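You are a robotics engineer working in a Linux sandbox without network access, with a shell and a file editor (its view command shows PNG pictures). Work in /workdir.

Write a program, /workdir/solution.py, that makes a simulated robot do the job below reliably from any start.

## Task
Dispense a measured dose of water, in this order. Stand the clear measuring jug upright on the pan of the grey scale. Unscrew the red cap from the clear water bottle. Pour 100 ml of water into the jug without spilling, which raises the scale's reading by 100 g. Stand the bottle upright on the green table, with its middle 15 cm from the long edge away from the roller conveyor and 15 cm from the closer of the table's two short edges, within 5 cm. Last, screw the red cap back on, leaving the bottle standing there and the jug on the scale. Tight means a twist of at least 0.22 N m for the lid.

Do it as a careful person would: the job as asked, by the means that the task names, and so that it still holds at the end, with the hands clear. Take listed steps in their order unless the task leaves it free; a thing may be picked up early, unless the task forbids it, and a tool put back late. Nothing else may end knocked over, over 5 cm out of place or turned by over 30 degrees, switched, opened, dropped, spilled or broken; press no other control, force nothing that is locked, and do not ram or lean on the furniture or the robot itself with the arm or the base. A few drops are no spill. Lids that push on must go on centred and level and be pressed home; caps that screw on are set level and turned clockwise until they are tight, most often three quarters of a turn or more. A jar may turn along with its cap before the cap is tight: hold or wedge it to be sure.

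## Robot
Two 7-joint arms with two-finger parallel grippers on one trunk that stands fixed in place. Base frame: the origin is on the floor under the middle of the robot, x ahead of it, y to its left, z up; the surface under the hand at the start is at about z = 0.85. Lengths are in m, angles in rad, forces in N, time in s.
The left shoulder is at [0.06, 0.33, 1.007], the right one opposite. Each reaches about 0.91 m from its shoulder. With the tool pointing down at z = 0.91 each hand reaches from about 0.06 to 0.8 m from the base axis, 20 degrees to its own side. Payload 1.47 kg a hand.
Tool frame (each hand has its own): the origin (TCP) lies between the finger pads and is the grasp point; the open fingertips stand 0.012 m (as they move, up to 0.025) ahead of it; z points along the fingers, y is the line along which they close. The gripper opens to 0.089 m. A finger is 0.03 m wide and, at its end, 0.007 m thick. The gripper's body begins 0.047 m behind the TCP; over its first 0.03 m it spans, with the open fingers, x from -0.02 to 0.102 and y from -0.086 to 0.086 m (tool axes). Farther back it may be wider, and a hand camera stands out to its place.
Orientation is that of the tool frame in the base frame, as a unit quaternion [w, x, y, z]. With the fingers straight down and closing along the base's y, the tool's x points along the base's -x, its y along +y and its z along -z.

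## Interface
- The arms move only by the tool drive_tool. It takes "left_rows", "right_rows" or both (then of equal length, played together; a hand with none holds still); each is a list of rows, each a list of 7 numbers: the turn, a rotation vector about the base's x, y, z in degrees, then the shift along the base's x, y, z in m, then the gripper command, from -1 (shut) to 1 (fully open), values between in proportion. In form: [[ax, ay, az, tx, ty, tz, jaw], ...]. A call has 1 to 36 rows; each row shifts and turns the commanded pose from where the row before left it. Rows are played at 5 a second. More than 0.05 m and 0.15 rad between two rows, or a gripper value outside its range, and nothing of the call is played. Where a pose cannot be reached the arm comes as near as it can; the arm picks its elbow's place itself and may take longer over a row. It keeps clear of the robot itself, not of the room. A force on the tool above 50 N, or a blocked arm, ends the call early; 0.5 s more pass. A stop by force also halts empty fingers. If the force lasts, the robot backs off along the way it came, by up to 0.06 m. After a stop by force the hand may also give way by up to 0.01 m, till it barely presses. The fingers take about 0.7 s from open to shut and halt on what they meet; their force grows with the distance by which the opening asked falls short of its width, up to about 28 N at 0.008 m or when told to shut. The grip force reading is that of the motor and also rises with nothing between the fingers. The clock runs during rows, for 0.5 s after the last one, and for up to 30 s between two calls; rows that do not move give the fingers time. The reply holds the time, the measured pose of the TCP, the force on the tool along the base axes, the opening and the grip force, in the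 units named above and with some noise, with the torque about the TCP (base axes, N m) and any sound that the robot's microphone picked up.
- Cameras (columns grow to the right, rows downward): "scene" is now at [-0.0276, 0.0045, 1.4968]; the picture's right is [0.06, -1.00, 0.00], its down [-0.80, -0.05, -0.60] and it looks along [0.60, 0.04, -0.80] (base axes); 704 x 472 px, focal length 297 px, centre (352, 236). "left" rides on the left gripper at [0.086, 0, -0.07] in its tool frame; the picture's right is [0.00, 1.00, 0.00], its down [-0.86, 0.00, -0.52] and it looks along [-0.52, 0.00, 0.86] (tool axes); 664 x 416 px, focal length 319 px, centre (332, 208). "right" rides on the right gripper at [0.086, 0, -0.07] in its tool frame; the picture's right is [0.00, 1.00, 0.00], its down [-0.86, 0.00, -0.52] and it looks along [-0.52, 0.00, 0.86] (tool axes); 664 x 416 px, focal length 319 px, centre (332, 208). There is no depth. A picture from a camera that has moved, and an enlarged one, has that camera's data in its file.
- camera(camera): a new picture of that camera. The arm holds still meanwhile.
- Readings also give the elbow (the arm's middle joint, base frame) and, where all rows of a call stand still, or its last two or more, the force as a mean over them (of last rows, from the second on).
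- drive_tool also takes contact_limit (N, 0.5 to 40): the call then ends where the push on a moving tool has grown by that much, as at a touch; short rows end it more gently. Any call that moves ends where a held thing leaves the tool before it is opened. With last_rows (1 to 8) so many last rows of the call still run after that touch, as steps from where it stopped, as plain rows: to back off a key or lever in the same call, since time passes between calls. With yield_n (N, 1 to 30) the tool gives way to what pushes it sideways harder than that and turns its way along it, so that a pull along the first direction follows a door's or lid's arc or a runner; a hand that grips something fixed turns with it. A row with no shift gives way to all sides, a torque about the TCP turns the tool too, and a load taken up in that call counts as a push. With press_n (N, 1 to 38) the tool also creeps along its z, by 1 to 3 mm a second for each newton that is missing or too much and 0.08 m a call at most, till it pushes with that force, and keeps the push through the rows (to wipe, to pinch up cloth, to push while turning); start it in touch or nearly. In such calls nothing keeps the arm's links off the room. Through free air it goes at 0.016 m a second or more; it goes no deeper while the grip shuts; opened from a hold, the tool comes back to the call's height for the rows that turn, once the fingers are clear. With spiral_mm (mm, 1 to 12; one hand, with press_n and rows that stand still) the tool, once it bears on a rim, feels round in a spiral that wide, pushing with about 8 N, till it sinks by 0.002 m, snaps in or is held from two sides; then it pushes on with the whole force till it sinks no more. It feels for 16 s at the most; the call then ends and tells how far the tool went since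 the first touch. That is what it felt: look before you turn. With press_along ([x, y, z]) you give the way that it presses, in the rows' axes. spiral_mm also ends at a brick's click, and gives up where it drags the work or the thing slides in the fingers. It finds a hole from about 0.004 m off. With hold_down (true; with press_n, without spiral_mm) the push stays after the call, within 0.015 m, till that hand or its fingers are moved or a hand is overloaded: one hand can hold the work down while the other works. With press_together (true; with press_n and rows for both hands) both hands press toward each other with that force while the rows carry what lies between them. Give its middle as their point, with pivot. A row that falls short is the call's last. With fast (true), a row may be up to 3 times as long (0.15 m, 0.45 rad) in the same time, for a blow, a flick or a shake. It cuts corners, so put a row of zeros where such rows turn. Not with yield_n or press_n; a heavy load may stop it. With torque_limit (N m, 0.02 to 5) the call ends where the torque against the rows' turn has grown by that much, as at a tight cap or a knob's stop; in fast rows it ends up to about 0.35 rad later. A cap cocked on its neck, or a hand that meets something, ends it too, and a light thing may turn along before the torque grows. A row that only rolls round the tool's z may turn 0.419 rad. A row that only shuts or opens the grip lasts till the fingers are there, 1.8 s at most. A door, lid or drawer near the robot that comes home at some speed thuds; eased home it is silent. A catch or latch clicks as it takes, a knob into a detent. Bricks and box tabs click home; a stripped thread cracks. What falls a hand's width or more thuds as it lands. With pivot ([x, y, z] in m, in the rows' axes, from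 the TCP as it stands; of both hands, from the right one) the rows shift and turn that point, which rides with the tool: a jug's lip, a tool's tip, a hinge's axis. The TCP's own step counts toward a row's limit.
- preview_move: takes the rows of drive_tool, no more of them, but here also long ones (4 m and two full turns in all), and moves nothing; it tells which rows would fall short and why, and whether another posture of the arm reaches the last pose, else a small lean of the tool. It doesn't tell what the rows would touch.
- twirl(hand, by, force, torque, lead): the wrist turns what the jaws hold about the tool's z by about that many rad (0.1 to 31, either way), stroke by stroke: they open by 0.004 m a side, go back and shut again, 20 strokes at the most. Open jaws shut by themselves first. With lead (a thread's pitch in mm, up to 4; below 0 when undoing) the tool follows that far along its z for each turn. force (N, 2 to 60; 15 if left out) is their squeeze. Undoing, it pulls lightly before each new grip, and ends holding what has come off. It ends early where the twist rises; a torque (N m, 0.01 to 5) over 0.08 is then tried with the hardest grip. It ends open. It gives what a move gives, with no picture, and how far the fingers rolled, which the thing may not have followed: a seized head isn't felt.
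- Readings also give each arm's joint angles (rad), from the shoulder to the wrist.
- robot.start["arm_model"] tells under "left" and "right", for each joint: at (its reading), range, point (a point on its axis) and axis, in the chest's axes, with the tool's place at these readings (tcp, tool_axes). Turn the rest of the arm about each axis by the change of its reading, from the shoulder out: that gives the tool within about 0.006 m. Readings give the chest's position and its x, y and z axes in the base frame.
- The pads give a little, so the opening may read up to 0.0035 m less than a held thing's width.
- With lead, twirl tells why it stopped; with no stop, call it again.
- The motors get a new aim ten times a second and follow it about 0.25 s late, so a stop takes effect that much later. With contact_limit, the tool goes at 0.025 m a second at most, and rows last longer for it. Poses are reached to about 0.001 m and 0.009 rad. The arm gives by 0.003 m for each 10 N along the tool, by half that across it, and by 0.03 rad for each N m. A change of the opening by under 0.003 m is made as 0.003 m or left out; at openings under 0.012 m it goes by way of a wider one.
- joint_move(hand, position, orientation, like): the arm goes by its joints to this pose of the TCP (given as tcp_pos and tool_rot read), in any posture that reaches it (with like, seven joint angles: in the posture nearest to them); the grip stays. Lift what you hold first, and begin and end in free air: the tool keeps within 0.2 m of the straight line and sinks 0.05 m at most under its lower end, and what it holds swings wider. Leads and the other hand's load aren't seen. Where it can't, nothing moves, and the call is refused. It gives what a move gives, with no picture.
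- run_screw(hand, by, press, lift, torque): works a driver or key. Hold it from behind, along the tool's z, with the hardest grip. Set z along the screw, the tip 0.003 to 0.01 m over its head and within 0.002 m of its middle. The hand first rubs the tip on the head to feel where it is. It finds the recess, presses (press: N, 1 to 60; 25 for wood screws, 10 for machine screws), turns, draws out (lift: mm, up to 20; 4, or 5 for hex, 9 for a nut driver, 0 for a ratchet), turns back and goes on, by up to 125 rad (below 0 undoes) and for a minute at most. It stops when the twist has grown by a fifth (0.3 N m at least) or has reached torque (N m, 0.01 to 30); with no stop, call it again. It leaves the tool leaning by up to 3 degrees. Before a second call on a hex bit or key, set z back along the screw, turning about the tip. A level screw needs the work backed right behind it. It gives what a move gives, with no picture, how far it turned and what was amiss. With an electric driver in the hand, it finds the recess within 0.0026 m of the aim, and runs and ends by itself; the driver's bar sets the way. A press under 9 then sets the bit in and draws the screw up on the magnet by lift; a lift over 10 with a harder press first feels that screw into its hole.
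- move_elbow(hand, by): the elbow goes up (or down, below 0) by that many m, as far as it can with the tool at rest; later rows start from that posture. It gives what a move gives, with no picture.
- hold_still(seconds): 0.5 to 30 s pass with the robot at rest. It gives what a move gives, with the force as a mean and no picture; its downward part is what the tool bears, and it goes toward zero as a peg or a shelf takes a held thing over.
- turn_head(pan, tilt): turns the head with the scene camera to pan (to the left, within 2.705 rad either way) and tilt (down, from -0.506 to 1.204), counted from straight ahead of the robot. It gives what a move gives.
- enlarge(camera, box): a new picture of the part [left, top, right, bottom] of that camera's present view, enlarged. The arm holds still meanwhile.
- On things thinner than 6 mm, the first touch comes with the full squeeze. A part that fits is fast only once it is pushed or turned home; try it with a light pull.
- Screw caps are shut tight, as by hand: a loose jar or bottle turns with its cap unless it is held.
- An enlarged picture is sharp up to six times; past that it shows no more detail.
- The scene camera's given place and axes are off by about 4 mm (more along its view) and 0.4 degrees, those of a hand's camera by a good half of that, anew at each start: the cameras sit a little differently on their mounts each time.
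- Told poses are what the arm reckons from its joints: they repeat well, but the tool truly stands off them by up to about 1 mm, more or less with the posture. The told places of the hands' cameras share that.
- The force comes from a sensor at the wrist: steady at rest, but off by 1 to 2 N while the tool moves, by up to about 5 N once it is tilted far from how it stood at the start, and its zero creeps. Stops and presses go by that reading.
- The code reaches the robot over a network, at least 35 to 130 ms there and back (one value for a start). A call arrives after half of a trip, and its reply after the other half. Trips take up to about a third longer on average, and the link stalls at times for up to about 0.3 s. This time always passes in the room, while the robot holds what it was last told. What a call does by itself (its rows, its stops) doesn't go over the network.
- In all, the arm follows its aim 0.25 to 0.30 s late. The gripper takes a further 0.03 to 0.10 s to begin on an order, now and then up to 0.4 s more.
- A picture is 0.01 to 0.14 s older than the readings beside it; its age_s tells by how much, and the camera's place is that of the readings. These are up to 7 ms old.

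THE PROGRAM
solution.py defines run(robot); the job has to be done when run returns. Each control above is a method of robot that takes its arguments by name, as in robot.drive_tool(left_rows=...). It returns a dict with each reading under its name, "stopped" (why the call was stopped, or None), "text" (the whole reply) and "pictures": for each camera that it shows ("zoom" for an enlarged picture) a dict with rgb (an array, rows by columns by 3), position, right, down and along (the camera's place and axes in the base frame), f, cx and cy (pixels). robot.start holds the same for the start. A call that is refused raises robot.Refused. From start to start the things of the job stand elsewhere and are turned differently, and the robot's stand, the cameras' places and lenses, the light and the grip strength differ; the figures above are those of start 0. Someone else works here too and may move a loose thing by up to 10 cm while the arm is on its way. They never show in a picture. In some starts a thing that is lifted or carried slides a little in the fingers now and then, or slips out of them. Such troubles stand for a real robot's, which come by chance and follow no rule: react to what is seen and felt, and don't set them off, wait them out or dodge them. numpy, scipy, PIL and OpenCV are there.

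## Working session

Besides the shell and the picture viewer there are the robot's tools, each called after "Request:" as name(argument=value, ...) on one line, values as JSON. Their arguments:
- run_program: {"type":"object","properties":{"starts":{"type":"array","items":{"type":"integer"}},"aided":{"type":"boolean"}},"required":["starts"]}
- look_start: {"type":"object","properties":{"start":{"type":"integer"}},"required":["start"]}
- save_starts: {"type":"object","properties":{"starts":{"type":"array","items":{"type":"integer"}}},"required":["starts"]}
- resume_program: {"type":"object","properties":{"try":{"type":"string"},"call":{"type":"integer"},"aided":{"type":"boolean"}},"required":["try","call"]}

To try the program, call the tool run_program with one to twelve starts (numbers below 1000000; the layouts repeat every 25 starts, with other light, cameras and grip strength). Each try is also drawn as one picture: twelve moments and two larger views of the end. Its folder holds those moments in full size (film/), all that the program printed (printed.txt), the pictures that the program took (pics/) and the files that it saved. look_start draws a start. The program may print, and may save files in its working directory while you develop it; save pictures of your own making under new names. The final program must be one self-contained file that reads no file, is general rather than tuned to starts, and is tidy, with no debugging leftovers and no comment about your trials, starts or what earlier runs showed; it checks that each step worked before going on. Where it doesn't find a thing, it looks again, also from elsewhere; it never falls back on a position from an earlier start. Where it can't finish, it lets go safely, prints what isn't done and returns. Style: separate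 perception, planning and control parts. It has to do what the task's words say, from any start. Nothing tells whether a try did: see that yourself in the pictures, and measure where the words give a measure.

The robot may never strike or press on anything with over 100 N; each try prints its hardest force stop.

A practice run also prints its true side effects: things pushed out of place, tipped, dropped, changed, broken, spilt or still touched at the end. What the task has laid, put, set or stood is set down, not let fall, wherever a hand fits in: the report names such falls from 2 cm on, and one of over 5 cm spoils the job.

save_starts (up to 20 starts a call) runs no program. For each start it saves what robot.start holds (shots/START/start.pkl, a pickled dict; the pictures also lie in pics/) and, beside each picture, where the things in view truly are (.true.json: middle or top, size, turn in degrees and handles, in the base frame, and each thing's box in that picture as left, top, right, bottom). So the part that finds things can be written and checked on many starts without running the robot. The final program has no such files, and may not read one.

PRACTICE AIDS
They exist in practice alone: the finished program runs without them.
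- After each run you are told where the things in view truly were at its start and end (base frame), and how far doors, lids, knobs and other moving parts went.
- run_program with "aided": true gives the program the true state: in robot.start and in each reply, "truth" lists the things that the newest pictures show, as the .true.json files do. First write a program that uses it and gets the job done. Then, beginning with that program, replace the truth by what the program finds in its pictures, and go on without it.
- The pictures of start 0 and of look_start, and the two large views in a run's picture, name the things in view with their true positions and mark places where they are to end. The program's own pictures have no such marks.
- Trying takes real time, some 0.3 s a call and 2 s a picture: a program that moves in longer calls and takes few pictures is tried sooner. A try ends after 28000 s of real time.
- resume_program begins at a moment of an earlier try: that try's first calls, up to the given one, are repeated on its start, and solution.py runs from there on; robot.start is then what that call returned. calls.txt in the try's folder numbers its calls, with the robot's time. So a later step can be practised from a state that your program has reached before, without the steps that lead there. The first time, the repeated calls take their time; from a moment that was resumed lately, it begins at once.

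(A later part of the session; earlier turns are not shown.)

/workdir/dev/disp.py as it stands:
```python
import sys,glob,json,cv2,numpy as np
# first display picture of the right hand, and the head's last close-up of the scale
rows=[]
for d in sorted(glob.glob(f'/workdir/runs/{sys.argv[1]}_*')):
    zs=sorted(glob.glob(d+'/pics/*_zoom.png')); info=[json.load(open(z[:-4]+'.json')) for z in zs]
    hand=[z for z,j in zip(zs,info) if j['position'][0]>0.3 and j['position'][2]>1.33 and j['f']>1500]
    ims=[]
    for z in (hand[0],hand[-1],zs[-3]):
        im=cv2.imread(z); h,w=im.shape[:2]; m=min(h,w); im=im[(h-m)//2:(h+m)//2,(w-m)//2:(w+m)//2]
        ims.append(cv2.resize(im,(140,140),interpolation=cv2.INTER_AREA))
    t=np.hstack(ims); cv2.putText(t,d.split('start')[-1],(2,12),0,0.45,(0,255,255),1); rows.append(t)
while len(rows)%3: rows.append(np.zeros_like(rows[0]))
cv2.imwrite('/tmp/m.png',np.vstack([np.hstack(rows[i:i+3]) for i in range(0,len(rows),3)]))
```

View /workdir/runs/051_start803/film.png

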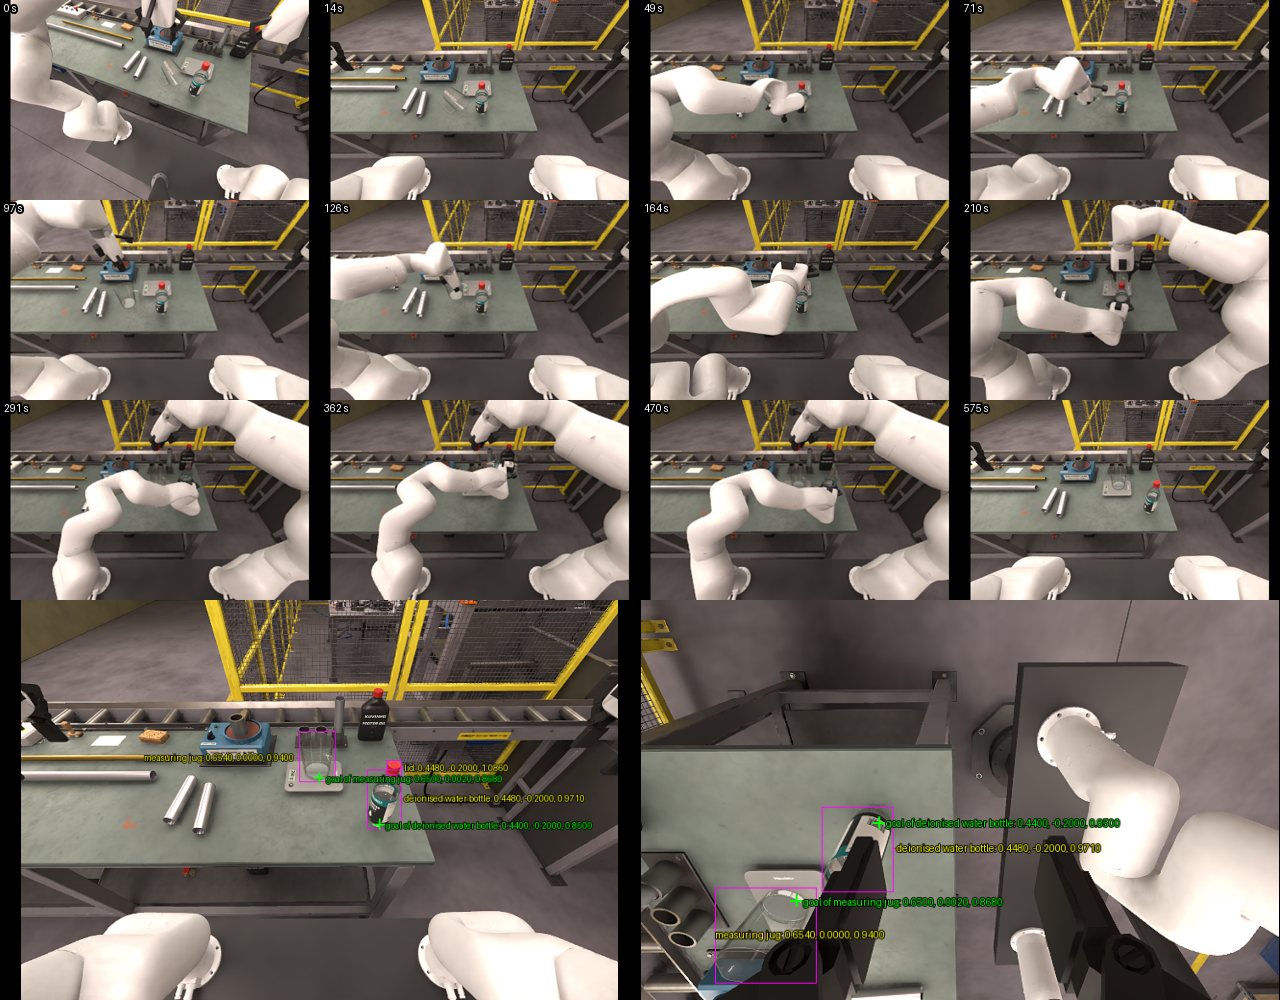

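View /tmp/m.png

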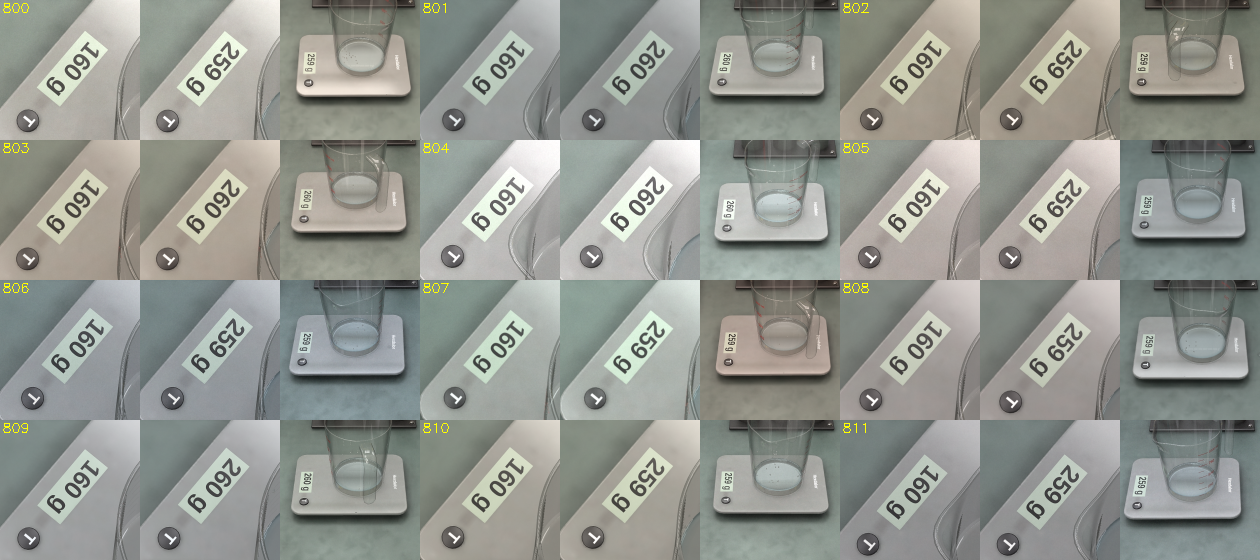

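Request:
run_program(starts=[824,828,853,878,903,813,816,819,820,822,832,849])

```text
start 824: the program ran to its end; ended at 616 s after 396 calls; force stops 0; side effects: none; picture: runs/052_start824/film.png
truly, at the start (base frame, m): measuring jug middle [0.428, 0.16, 0.922], turned 123.0 degrees; kitchen scale pan top [0.7, 0.002, 0.868], turned 180.0 degrees; deionised water bottle middle [0.585, -0.161, 0.971], turned 134.0 degrees; deburring table top [0.5, 0.13, 0.85], turned -180.0 degrees; lid middle [0.585, -0.161, 1.085], turned 134.0 degrees; kitchen scale tare button middle [0.645, 0.106, 0.869], slid to -0.0 (shut 0.0, open 0.002)
truly, at the end (base frame, m): measuring jug middle [0.685, 0.007, 0.94], turned 151.0 degrees; kitchen scale pan top [0.7, 0.002, 0.868], turned -180.0 degrees; deionised water bottle middle [0.488, -0.202, 0.971], turned 114.0 degrees; deburring table top [0.5, 0.13, 0.85], turned -180.0 degrees; lid middle [0.488, -0.202, 1.086], turned 20.0 degrees
truly, parts that move: kitchen scale tare button slides from 0 (shut) to 2 (open) mm: -0 at the start, -0 to -0 on the way, -0 at the end; abrasive disc turns from 0 (shut) to 360 (open) degrees: 0 at the start, 0 to 0 on the way, 0 at the end; deburrer switch turns from 0 (shut) to 60 (open) degrees: 0 at the start, 0 to 0 on the way, 0 at the end
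Trying again: the bottle has slipped or met something.
Poured 100 g.
All steps are done.

start 828: the program ran to its end; ended at 553 s after 363 calls; force stops 0; side effects: none; picture: runs/052_start828/film.png
truly, at the start (base frame, m): measuring jug middle [0.497, 0.177, 0.898], turned 137.0 degrees; kitchen scale pan top [0.65, 0.002, 0.868], turned 180.0 degrees; deionised water bottle middle [0.441, -0.013, 0.971], turned -136.0 degrees; deburring table top [0.45, 0.13, 0.85], turned 180.0 degrees; lid middle [0.441, -0.013, 1.085], turned -136.0 degrees
truly, at the end (base frame, m): measuring jug middle [0.661, -0.005, 0.94], turned -45.0 degrees; kitchen scale pan top [0.65, 0.002, 0.868], turned 180.0 degrees; deionised water bottle middle [0.443, -0.193, 0.971], turned -149.0 degrees; deburring table top [0.45, 0.13, 0.85], turned 180.0 degrees; lid middle [0.443, -0.193, 1.086], turned 117.0 degrees
truly, parts that move: kitchen scale tare button slides from 0 (shut) to 2 (open) mm: -0 at the start, -0 to -0 on the way, -0 at the end; abrasive disc turns from 0 (shut) to 360 (open) degrees: 0 at the start, 0 to 0 on the way, 0 at the end; deburrer switch turns from 0 (shut) to 60 (open) degrees: 0 at the start, 0 to 0 on the way, 0 at the end
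Poured 99 g.
All steps are done.

start 853: the program ran to its end; ended at 687 s after 476 calls; force stops 0; side effects: none; picture: runs/052_start853/film.png
truly, at the start (base frame, m): measuring jug middle [0.497, 0.176, 0.898], turned 137.0 degrees; kitchen scale pan top [0.65, 0.002, 0.868], turned 180.0 degrees; deionised water bottle middle [0.441, -0.013, 0.971], turned -136.0 degrees; deburring table top [0.45, 0.13, 0.85], turned 180.0 degrees; lid middle [0.441, -0.013, 1.085], turned -136.0 degrees; kitchen scale tare button middle [0.595, 0.106, 0.869], slid to -0.0 (shut 0.0, open 0.002); silver tube sample middle [0.491, 0.398, 0.87], turned -83.0 degrees
truly, at the end (base frame, m): measuring jug middle [0.665, -0.007, 0.94], turned -24.0 degrees; kitchen scale pan top [0.65, 0.002, 0.868], turned 180.0 degrees; deionised water bottle middle [0.437, -0.204, 0.971], turned -154.0 degrees; deburring table top [0.45, 0.13, 0.85], turned 180.0 degrees; lid middle [0.437, -0.204, 1.086], turned 114.0 degrees
truly, parts that move: kitchen scale tare button slides from 0 (shut) to 2 (open) mm: -0 at the start, -0 to -0 on the way, -0 at the end; abrasive disc turns from 0 (shut) to 360 (open) degrees: 0 at the start, 0 to 0 on the way, 0 at the end; deburrer switch turns from 0 (shut) to 60 (open) degrees: 0 at the start, 0 to 0 on the way, 0 at the end
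Poured 99 g.
All steps are done.

start 878: the program ran to its end; ended at 555 s after 351 calls; force stops 0; side effects: none; picture: runs/052_start878/film.png
truly, at the start (base frame, m): measuring jug middle [0.497, 0.176, 0.898], turned 137.0 degrees; kitchen scale pan top [0.65, 0.002, 0.868], turned 180.0 degrees; deionised water bottle middle [0.441, -0.013, 0.971], turned -136.0 degrees; deburring table top [0.45, 0.13, 0.85], turned 180.0 degrees; lid middle [0.441, -0.013, 1.085], turned -136.0 degrees
truly, at the end (base frame, m): measuring jug middle [0.654, -0.012, 0.94], turned -48.0 degrees; kitchen scale pan top [0.65, 0.002, 0.868], turned 180.0 degrees; deionised water bottle middle [0.424, -0.211, 0.971], turned -153.0 degrees; deburring table top [0.45, 0.13, 0.85], turned 180.0 degrees; lid middle [0.424, -0.211, 1.086], turned 111.0 degrees
truly, parts that move: kitchen scale tare button slides from 0 (shut) to 2 (open) mm: -0 at the start, -0 to -0 on the way, -0 at the end; abrasive disc turns from 0 (shut) to 360 (open) degrees: 0 at the start, 0 to 0 on the way, 0 at the end; deburrer switch turns from 0 (shut) to 60 (open) degrees: 0 at the start, 0 to 0 on the way, 0 at the end
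Poured 99 g.
All steps are done.

start 903: the program ran to its end; ended at 554 s after 364 calls; force stops 0; side effects: none; picture: runs/052_start903/film.png
truly, at the start (base frame, m): measuring jug middle [0.497, 0.176, 0.898], turned 137.0 degrees; kitchen scale pan top [0.65, 0.002, 0.868], turned 180.0 degrees; deionised water bottle middle [0.441, -0.013, 0.971], turned -136.0 degrees; deburring table top [0.45, 0.13, 0.85], turned 180.0 degrees; lid middle [0.441, -0.013, 1.085], turned -136.0 degrees
truly, at the end (base frame, m): measuring jug middle [0.664, -0.008, 0.94], turned -44.0 degrees; kitchen scale pan top [0.65, 0.002, 0.868], turned 180.0 degrees; deionised water bottle middle [0.449, -0.195, 0.971], turned -149.0 degrees; deburring table top [0.45, 0.13, 0.85], turned 180.0 degrees; lid middle [0.449, -0.195, 1.086], turned 118.0 degrees
truly, parts that move: kitchen scale tare button slides from 0 (shut) to 2 (open) mm: -0 at the start, -0 to -0 on the way, -0 at the end; abrasive disc turns from 0 (shut) to 360 (open) degrees: 0 at the start, 0 to 0 on the way, 0 at the end; deburrer switch turns from 0 (shut) to 60 (open) degrees: 0 at the start, 0 to 0 on the way, 0 at the end
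Poured 100 g.
All steps are done.

start 813: the program ran to its end; ended at 482 s after 316 calls; force stops 0; side effects: none; picture: runs/052_start813/film.png
truly, at the start (base frame, m): measuring jug middle [0.455, 0.203, 0.922], turned -176.0 degrees; kitchen scale pan top [0.65, 0.052, 0.868], turned 180.0 degrees; deionised water bottle middle [0.395, -0.02, 0.971], turned -77.0 degrees; deburring table top [0.45, 0.18, 0.85], turned -180.0 degrees; lid middle [0.395, -0.02, 1.085], turned -77.0 degrees
truly, at the end (base frame, m): measuring jug middle [0.641, 0.053, 0.94], turned -179.0 degrees; kitchen scale pan top [0.65, 0.052, 0.868], turned -180.0 degrees; deionised water bottle middle [0.437, -0.152, 0.971], turned -84.0 degrees; deburring table top [0.45, 0.18, 0.85], turned -180.0 degrees; lid middle [0.437, -0.152, 1.086], turned 178.0 degrees
truly, parts that move: kitchen scale tare button slides from 0 (shut) to 2 (open) mm: -0 at the start, -0 to -0 on the way, -0 at the end; abrasive disc turns from 0 (shut) to 360 (open) degrees: 0 at the start, 0 to 0 on the way, 0 at the end; deburrer switch turns from 0 (shut) to 60 (open) degrees: 0 at the start, 0 to 0 on the way, 0 at the end
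Poured 99 g.
All steps are done.

start 816: the program ran to its end; ended at 493 s after 325 calls; force stops 0; side effects: none; picture: runs/052_start816/film.png
truly, at the start (base frame, m): measuring jug middle [0.368, 0.047, 0.922], turned -165.0 degrees; kitchen scale pan top [0.65, 0.002, 0.868], turned 180.0 degrees; deionised water bottle middle [0.426, -0.21, 0.971], turned 144.0 degrees; deburring table top [0.45, 0.13, 0.85], turned 180.0 degrees; lid middle [0.426, -0.21, 1.085], turned 144.0 degrees; kitchen scale tare button middle [0.595, 0.106, 0.869], slid to -0.0 (shut 0.0, open 0.002); kitchen scale middle [0.65, 0.02, 0.859], turned 180.0 degrees
truly, at the end (base frame, m): measuring jug middle [0.629, 0.001, 0.94], turned -180.0 degrees; kitchen scale pan top [0.65, 0.002, 0.868], turned 180.0 degrees; deionised water bottle middle [0.438, -0.199, 0.971], turned 141.0 degrees; deburring table top [0.45, 0.13, 0.85], turned 180.0 degrees; lid middle [0.438, -0.199, 1.086], turned 18.0 degrees
truly, parts that move: kitchen scale tare button slides from 0 (shut) to 2 (open) mm: -0 at the start, -0 to -0 on the way, -0 at the end; abrasive disc turns from 0 (shut) to 360 (open) degrees: 0 at the start, 0 to 0 on the way, 0 at the end
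Poured 99 g.
All steps are done.

start 819: the program ran to its end; ended at 511 s after 339 calls; force stops 0; side effects: none; picture: runs/052_start819/film.png
truly, at the start (base frame, m): measuring jug middle [0.424, 0.098, 0.922], turned -125.0 degrees; kitchen scale pan top [0.65, -0.048, 0.868], turned 180.0 degrees; deionised water bottle middle [0.484, -0.147, 0.971], turned 4.0 degrees; deburring table top [0.45, 0.08, 0.85], turned 180.0 degrees; lid middle [0.484, -0.147, 1.085], turned 4.0 degrees; kitchen scale tare button middle [0.595, 0.056, 0.869], slid to -0.0 (shut 0.0, open 0.002); silver tube sample middle [0.491, 0.348, 0.87], turned -83.0 degrees
truly, at the end (base frame, m): measuring jug middle [0.654, -0.049, 0.94], turned -164.0 degrees; kitchen scale pan top [0.65, -0.048, 0.868], turned 180.0 degrees; deionised water bottle middle [0.448, -0.254, 0.971], turned -10.0 degrees; deburring table top [0.45, 0.08, 0.85], turned 180.0 degrees; lid middle [0.448, -0.254, 1.086], turned -117.0 degrees
truly, parts that move: kitchen scale tare button slides from 0 (shut) to 2 (open) mm: -0 at the start, -0 to -0 on the way, -0 at the end; abrasive disc turns from 0 (shut) to 360 (open) degrees: 0 at the start, 0 to 0 on the way, 0 at the end; deburrer switch turns from 0 (shut) to 60 (open) degrees: 0 at the start, 0 to 0 on the way, 0 at the end
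Trying again: the jug has been moved.
Poured 100 g.
All steps are done.

start 820: the program ran to its end; ended at 490 s after 319 calls; force stops 0; side effects: none; picture: runs/052_start820/film.png
truly, at the start (base frame, m): measuring jug middle [0.427, 0.136, 0.922], turned 27.0 degrees; kitchen scale pan top [0.7, 0.002, 0.868], turned 180.0 degrees; deionised water bottle middle [0.427, -0.219, 0.971], turned -46.0 degrees; deburring table top [0.5, 0.13, 0.85], turned 180.0 degrees; lid middle [0.427, -0.219, 1.085], turned -46.0 degrees
truly, at the end (base frame, m): measuring jug middle [0.715, 0.005, 0.94], turned 14.0 degrees; kitchen scale pan top [0.7, 0.002, 0.868], turned 180.0 degrees; deionised water bottle middle [0.495, -0.196, 0.971], turned -40.0 degrees; deburring table top [0.5, 0.13, 0.85], turned 180.0 degrees; lid middle [0.495, -0.196, 1.086], turned -153.0 degrees
truly, parts that move: kitchen scale tare button slides from 0 (shut) to 2 (open) mm: -0 at the start, -0 to -0 on the way, -0 at the end; abrasive disc turns from 0 (shut) to 360 (open) degrees: 0 at the start, 0 to 0 on the way, 0 at the end
Poured 99 g.
All steps are done.

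start 822: the program ran to its end; ended at 547 s after 372 calls; force stops 0; side effects: none; picture: runs/052_start822/film.png
truly, at the start (base frame, m): measuring jug middle [0.573, 0.248, 0.922], turned 42.0 degrees; kitchen scale pan top [0.7, 0.002, 0.868], turned 180.0 degrees; deionised water bottle middle [0.531, -0.191, 0.971], turned 108.0 degrees; deburring table top [0.5, 0.13, 0.85], turned -180.0 degrees; lid middle [0.531, -0.191, 1.085], turned 108.0 degrees
truly, at the end (base frame, m): measuring jug middle [0.704, 0.004, 0.94], turned 32.0 degrees; kitchen scale pan top [0.7, 0.002, 0.868], turned -180.0 degrees; deionised water bottle middle [0.48, -0.195, 0.971], turned 105.0 degrees; deburring table top [0.5, 0.13, 0.85], turned -180.0 degrees; lid middle [0.48, -0.195, 1.086], turned 2.0 degrees
truly, parts that move: kitchen scale tare button slides from 0 (shut) to 2 (open) mm: -0 at the start, -0 to -0 on the way, -0 at the end; deburrer switch turns from 0 (shut) to 60 (open) degrees: 0 at the start, 0 to 0 on the way, 0 at the end; abrasive disc turns from 0 (shut) to 360 (open) degrees: 0 at the start, 0 to 0 on the way, 0 at the end
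Poured 100 g.
All steps are done.

start 832: the program ran to its end; ended at 502 s after 311 calls; force stops 0; side effects: none; picture: runs/052_start832/film.png
truly, at the start (base frame, m): measuring jug middle [0.582, 0.245, 0.922], turned -95.0 degrees; kitchen scale pan top [0.65, 0.002, 0.868], turned 180.0 degrees; deionised water bottle middle [0.474, -0.086, 0.971], turned 178.0 degrees; deburring table top [0.45, 0.13, 0.85], turned 180.0 degrees; lid middle [0.474, -0.086, 1.085], turned 178.0 degrees; kitchen scale tare button middle [0.595, 0.106, 0.869], slid to -0.0 (shut 0.0, open 0.002)
truly, at the end (base frame, m): measuring jug middle [0.637, -0.002, 0.94], turned -147.0 degrees; kitchen scale pan top [0.65, 0.002, 0.868], turned 180.0 degrees; deionised water bottle middle [0.444, -0.202, 0.971], turned 169.0 degrees; deburring table top [0.45, 0.13, 0.85], turned 180.0 degrees; lid middle [0.444, -0.202, 1.086], turned 68.0 degrees
truly, parts that move: kitchen scale tare button slides from 0 (shut) to 2 (open) mm: -0 at the start, -0 to -0 on the way, -0 at the end; abrasive disc turns from 0 (shut) to 360 (open) degrees: 0 at the start, 0 to 0 on the way, 0 at the end; deburrer switch turns from 0 (shut) to 60 (open) degrees: 0 at the start, 0 to 0 on the way, 0 at the end
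Poured 99 g.
All steps are done.

start 849: the program ran to its end; ended at 526 s after 351 calls; force stops 0; side effects: none; picture: runs/052_start849/film.png
truly, at the start (base frame, m): measuring jug middle [0.428, 0.16, 0.922], turned 123.0 degrees; kitchen scale pan top [0.7, 0.002, 0.868], turned 180.0 degrees; deionised water bottle middle [0.585, -0.161, 0.971], turned 134.0 degrees; deburring table top [0.5, 0.13, 0.85], turned 180.0 degrees; lid middle [0.585, -0.161, 1.085], turned 134.0 degrees
truly, at the end (base frame, m): measuring jug middle [0.687, 0.006, 0.94], turned 151.0 degrees; kitchen scale pan top [0.7, 0.002, 0.868], turned 180.0 degrees; deionised water bottle middle [0.494, -0.204, 0.971], turned 127.0 degrees; deburring table top [0.5, 0.13, 0.85], turned 180.0 degrees; lid middle [0.494, -0.204, 1.086], turned 28.0 degrees
truly, parts that move: kitchen scale tare button slides from 0 (shut) to 2 (open) mm: -0 at the start, -0 to -0 on the way, -0 at the end; abrasive disc turns from 0 (shut) to 360 (open) degrees: 0 at the start, 0 to 0 on the way, 0 at the end; deburrer switch turns from 0 (shut) to 60 (open) degrees: 0 at the start, 0 to 0 on the way, 0 at the end
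Poured 100 g.
All steps are done.
```

```bash
cd /workdir; python dev/disp.py 052; awk '{print $4}' runs/052_start853/calls.txt | sort | uniq -c | sort -rn; echo; awk '{print $4}' runs/052_start828/calls.txt | sort | uniq -c | sort -rn; grep -n twirl runs/052_start853/calls.txt runs/052_start828/calls.txt; md5sum solution.py; grep -n "open(\|np.load\|imread\|truth\|pickle" solution.py | head; grep -n "TIGHT\|torque=" solution.py
```

```text
    174 hold_still
    156 enlarge
    118 drive_tool
     15 joint_move
     10 camera
      2 twirl
      1 turn_head

    119 hold_still
    118 drive_tool
    101 enlarge
     12 joint_move
     10 camera
      2 twirl
      1 turn_head
runs/052_start853/calls.txt:133:133 251.2 s twirl
runs/052_start853/calls.txt:462:462 668.9 s twirl
runs/052_start828/calls.txt:133:133 234.3 s twirl
runs/052_start828/calls.txt:349:349 536.2 s twirl
d965e0e65cf8cc77bcc98401d3d3425c  solution.py
1644:    def open(self, opening=FULL_OPENING):
1858:                hand.open(max(PINCH_OPENING, hand.width + 0.02))
1875:            self.right.open(CAP_OPENING)
1906:        hand.open(PINCH_OPENING)
1947:        hand.open(PINCH_OPENING)
1996:        left.open()
2038:        left.open()
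2048:        right.open(CAP_OPENING)
2183:        right.open(CAP_OPENING)
2227:        right.open(CAP_OPENING)
2249:                                                       torque=CAP_TORQUE) for _ in range(2)):
```

View /workdir/runs/052_start853/film.png

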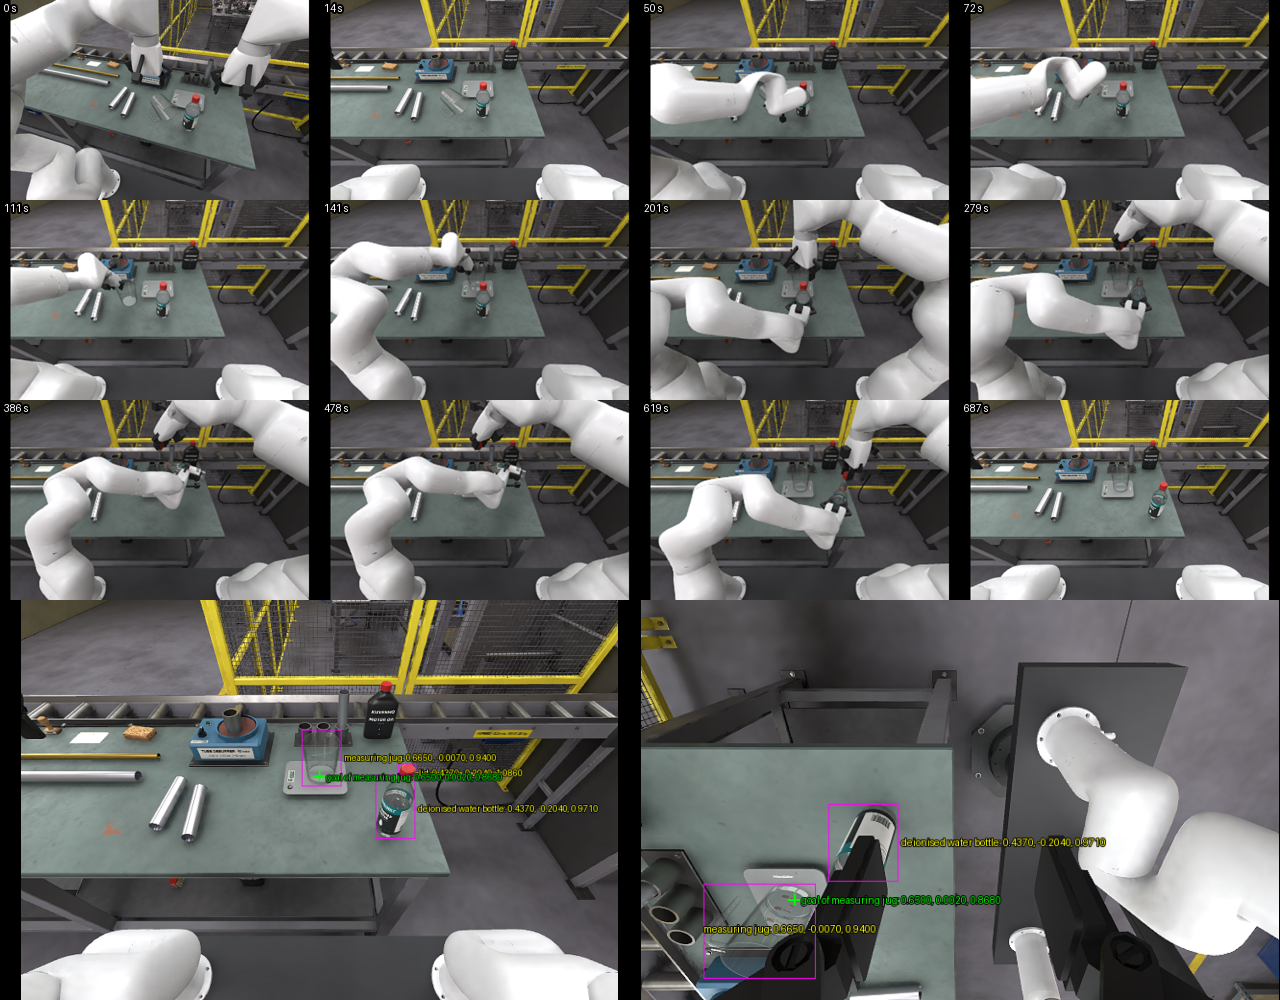

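View /tmp/m.png

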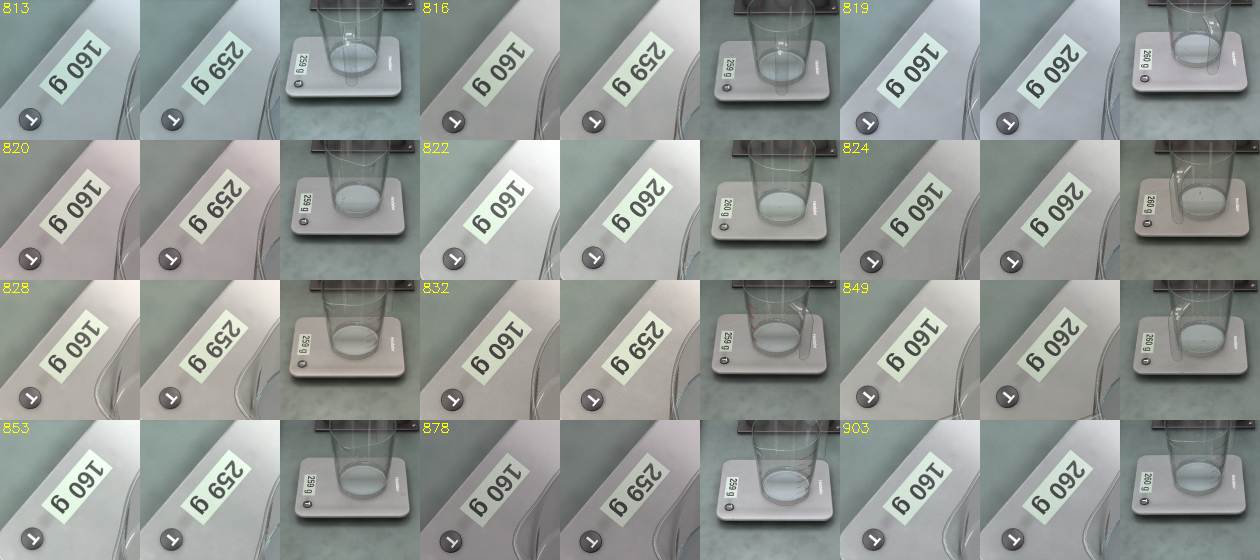

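```bash
cd /workdir; sed -n 2236,2291p solution.py; grep -n "^CAP_TORQUE" solution.py; cat runs/05[012]_start*/printed.txt | sort | uniq -c | sort -rn; grep -l "Trying" runs/05[012]_start*/printed.txt
```

```text
    def close_bottle(self):
        if not self.scene.capped and not self.right.load:
            self.fetch_cap()
        self.hold_bottle()
        if not self.scene.bottle_is_in_place:
            self.stand_bottle()
        right, foot = self.right, self.scene.bottle.p
        heading = heading_of(foot - self.rig.head.mounted.position)
        if right.load:
            self.set_cap_on_neck(heading)
        right.open(CAP_OPENING)
        right.settle_at(over_neck(foot, heading, CAP_REST))
        if not any("rose to the torque" in right.twirl(by=12.0, force=30.0, lead=3.0,
                                                       torque=CAP_TORQUE) for _ in range(2)):
            raise Setback("the cap doesn't get tight")
        right.open(CAP_OPENING)
        right.move([right.pose.shifted(0.05 * UP)])
        self.rig.wait(0.5)
        if not self.cap_is_seated():
            self.open_bottle()
            raise Setback("the cap had got tight before it was down")

    def finish(self):
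        self.withdraw(self.right)
        self.left.open()
        self.withdraw(self.left)
        self.lookout.update("scale", "bottle", "jug")
        self.place_jug()
        if not self.scene.bottle_is_in_place:
            self.stand_bottle()
            raise Setback("the bottle had left its place")


def run(robot):
    job = Job(robot)
    steps = [("find the things", job.survey),
             ("stand the jug on the scale", job.place_jug),
             ("unscrew the cap", job.open_bottle),
             ("pour the water", job.pour),
             ("stand the bottle in its place", job.stand_bottle),
             ("screw the cap on", job.close_bottle),
             ("clear the hands", job.finish)]
    for done, (_, step) in enumerate(steps):
        try:
            job.attempt(step)
        except JobError as error:
            print(f"Stopped: {error}. Not done: {'; '.join(name for name, _ in steps[done:])}.")
            break
    else:
        print("All steps are done.")
        return
    try:
        if job.scene:
            job.put_all_down()
    except (Setback, JobError) as error:
        print(f"The hands could not be cleared: {error}.")
23:CAP_TORQUE = 0.36               # N m, with a margin over the 0.22 that counts as tight
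     36 All steps are done.
     23 Poured 99 g.
     13 Poured 100 g.
      4 Trying again: the bottle has slipped or met something.
      3 Trying again: the jug has been moved.
      1 Trying again: the jug has slipped or met something.
      1 Trying again: the bottle doesn't hang on the left hand.
runs/050_start513/printed.txt
runs/050_start516/printed.txt
runs/050_start519/printed.txt
runs/050_start520/printed.txt
runs/050_start522/printed.txt
runs/051_start807/printed.txt
runs/052_start819/printed.txt
runs/052_start824/printed.txt
```

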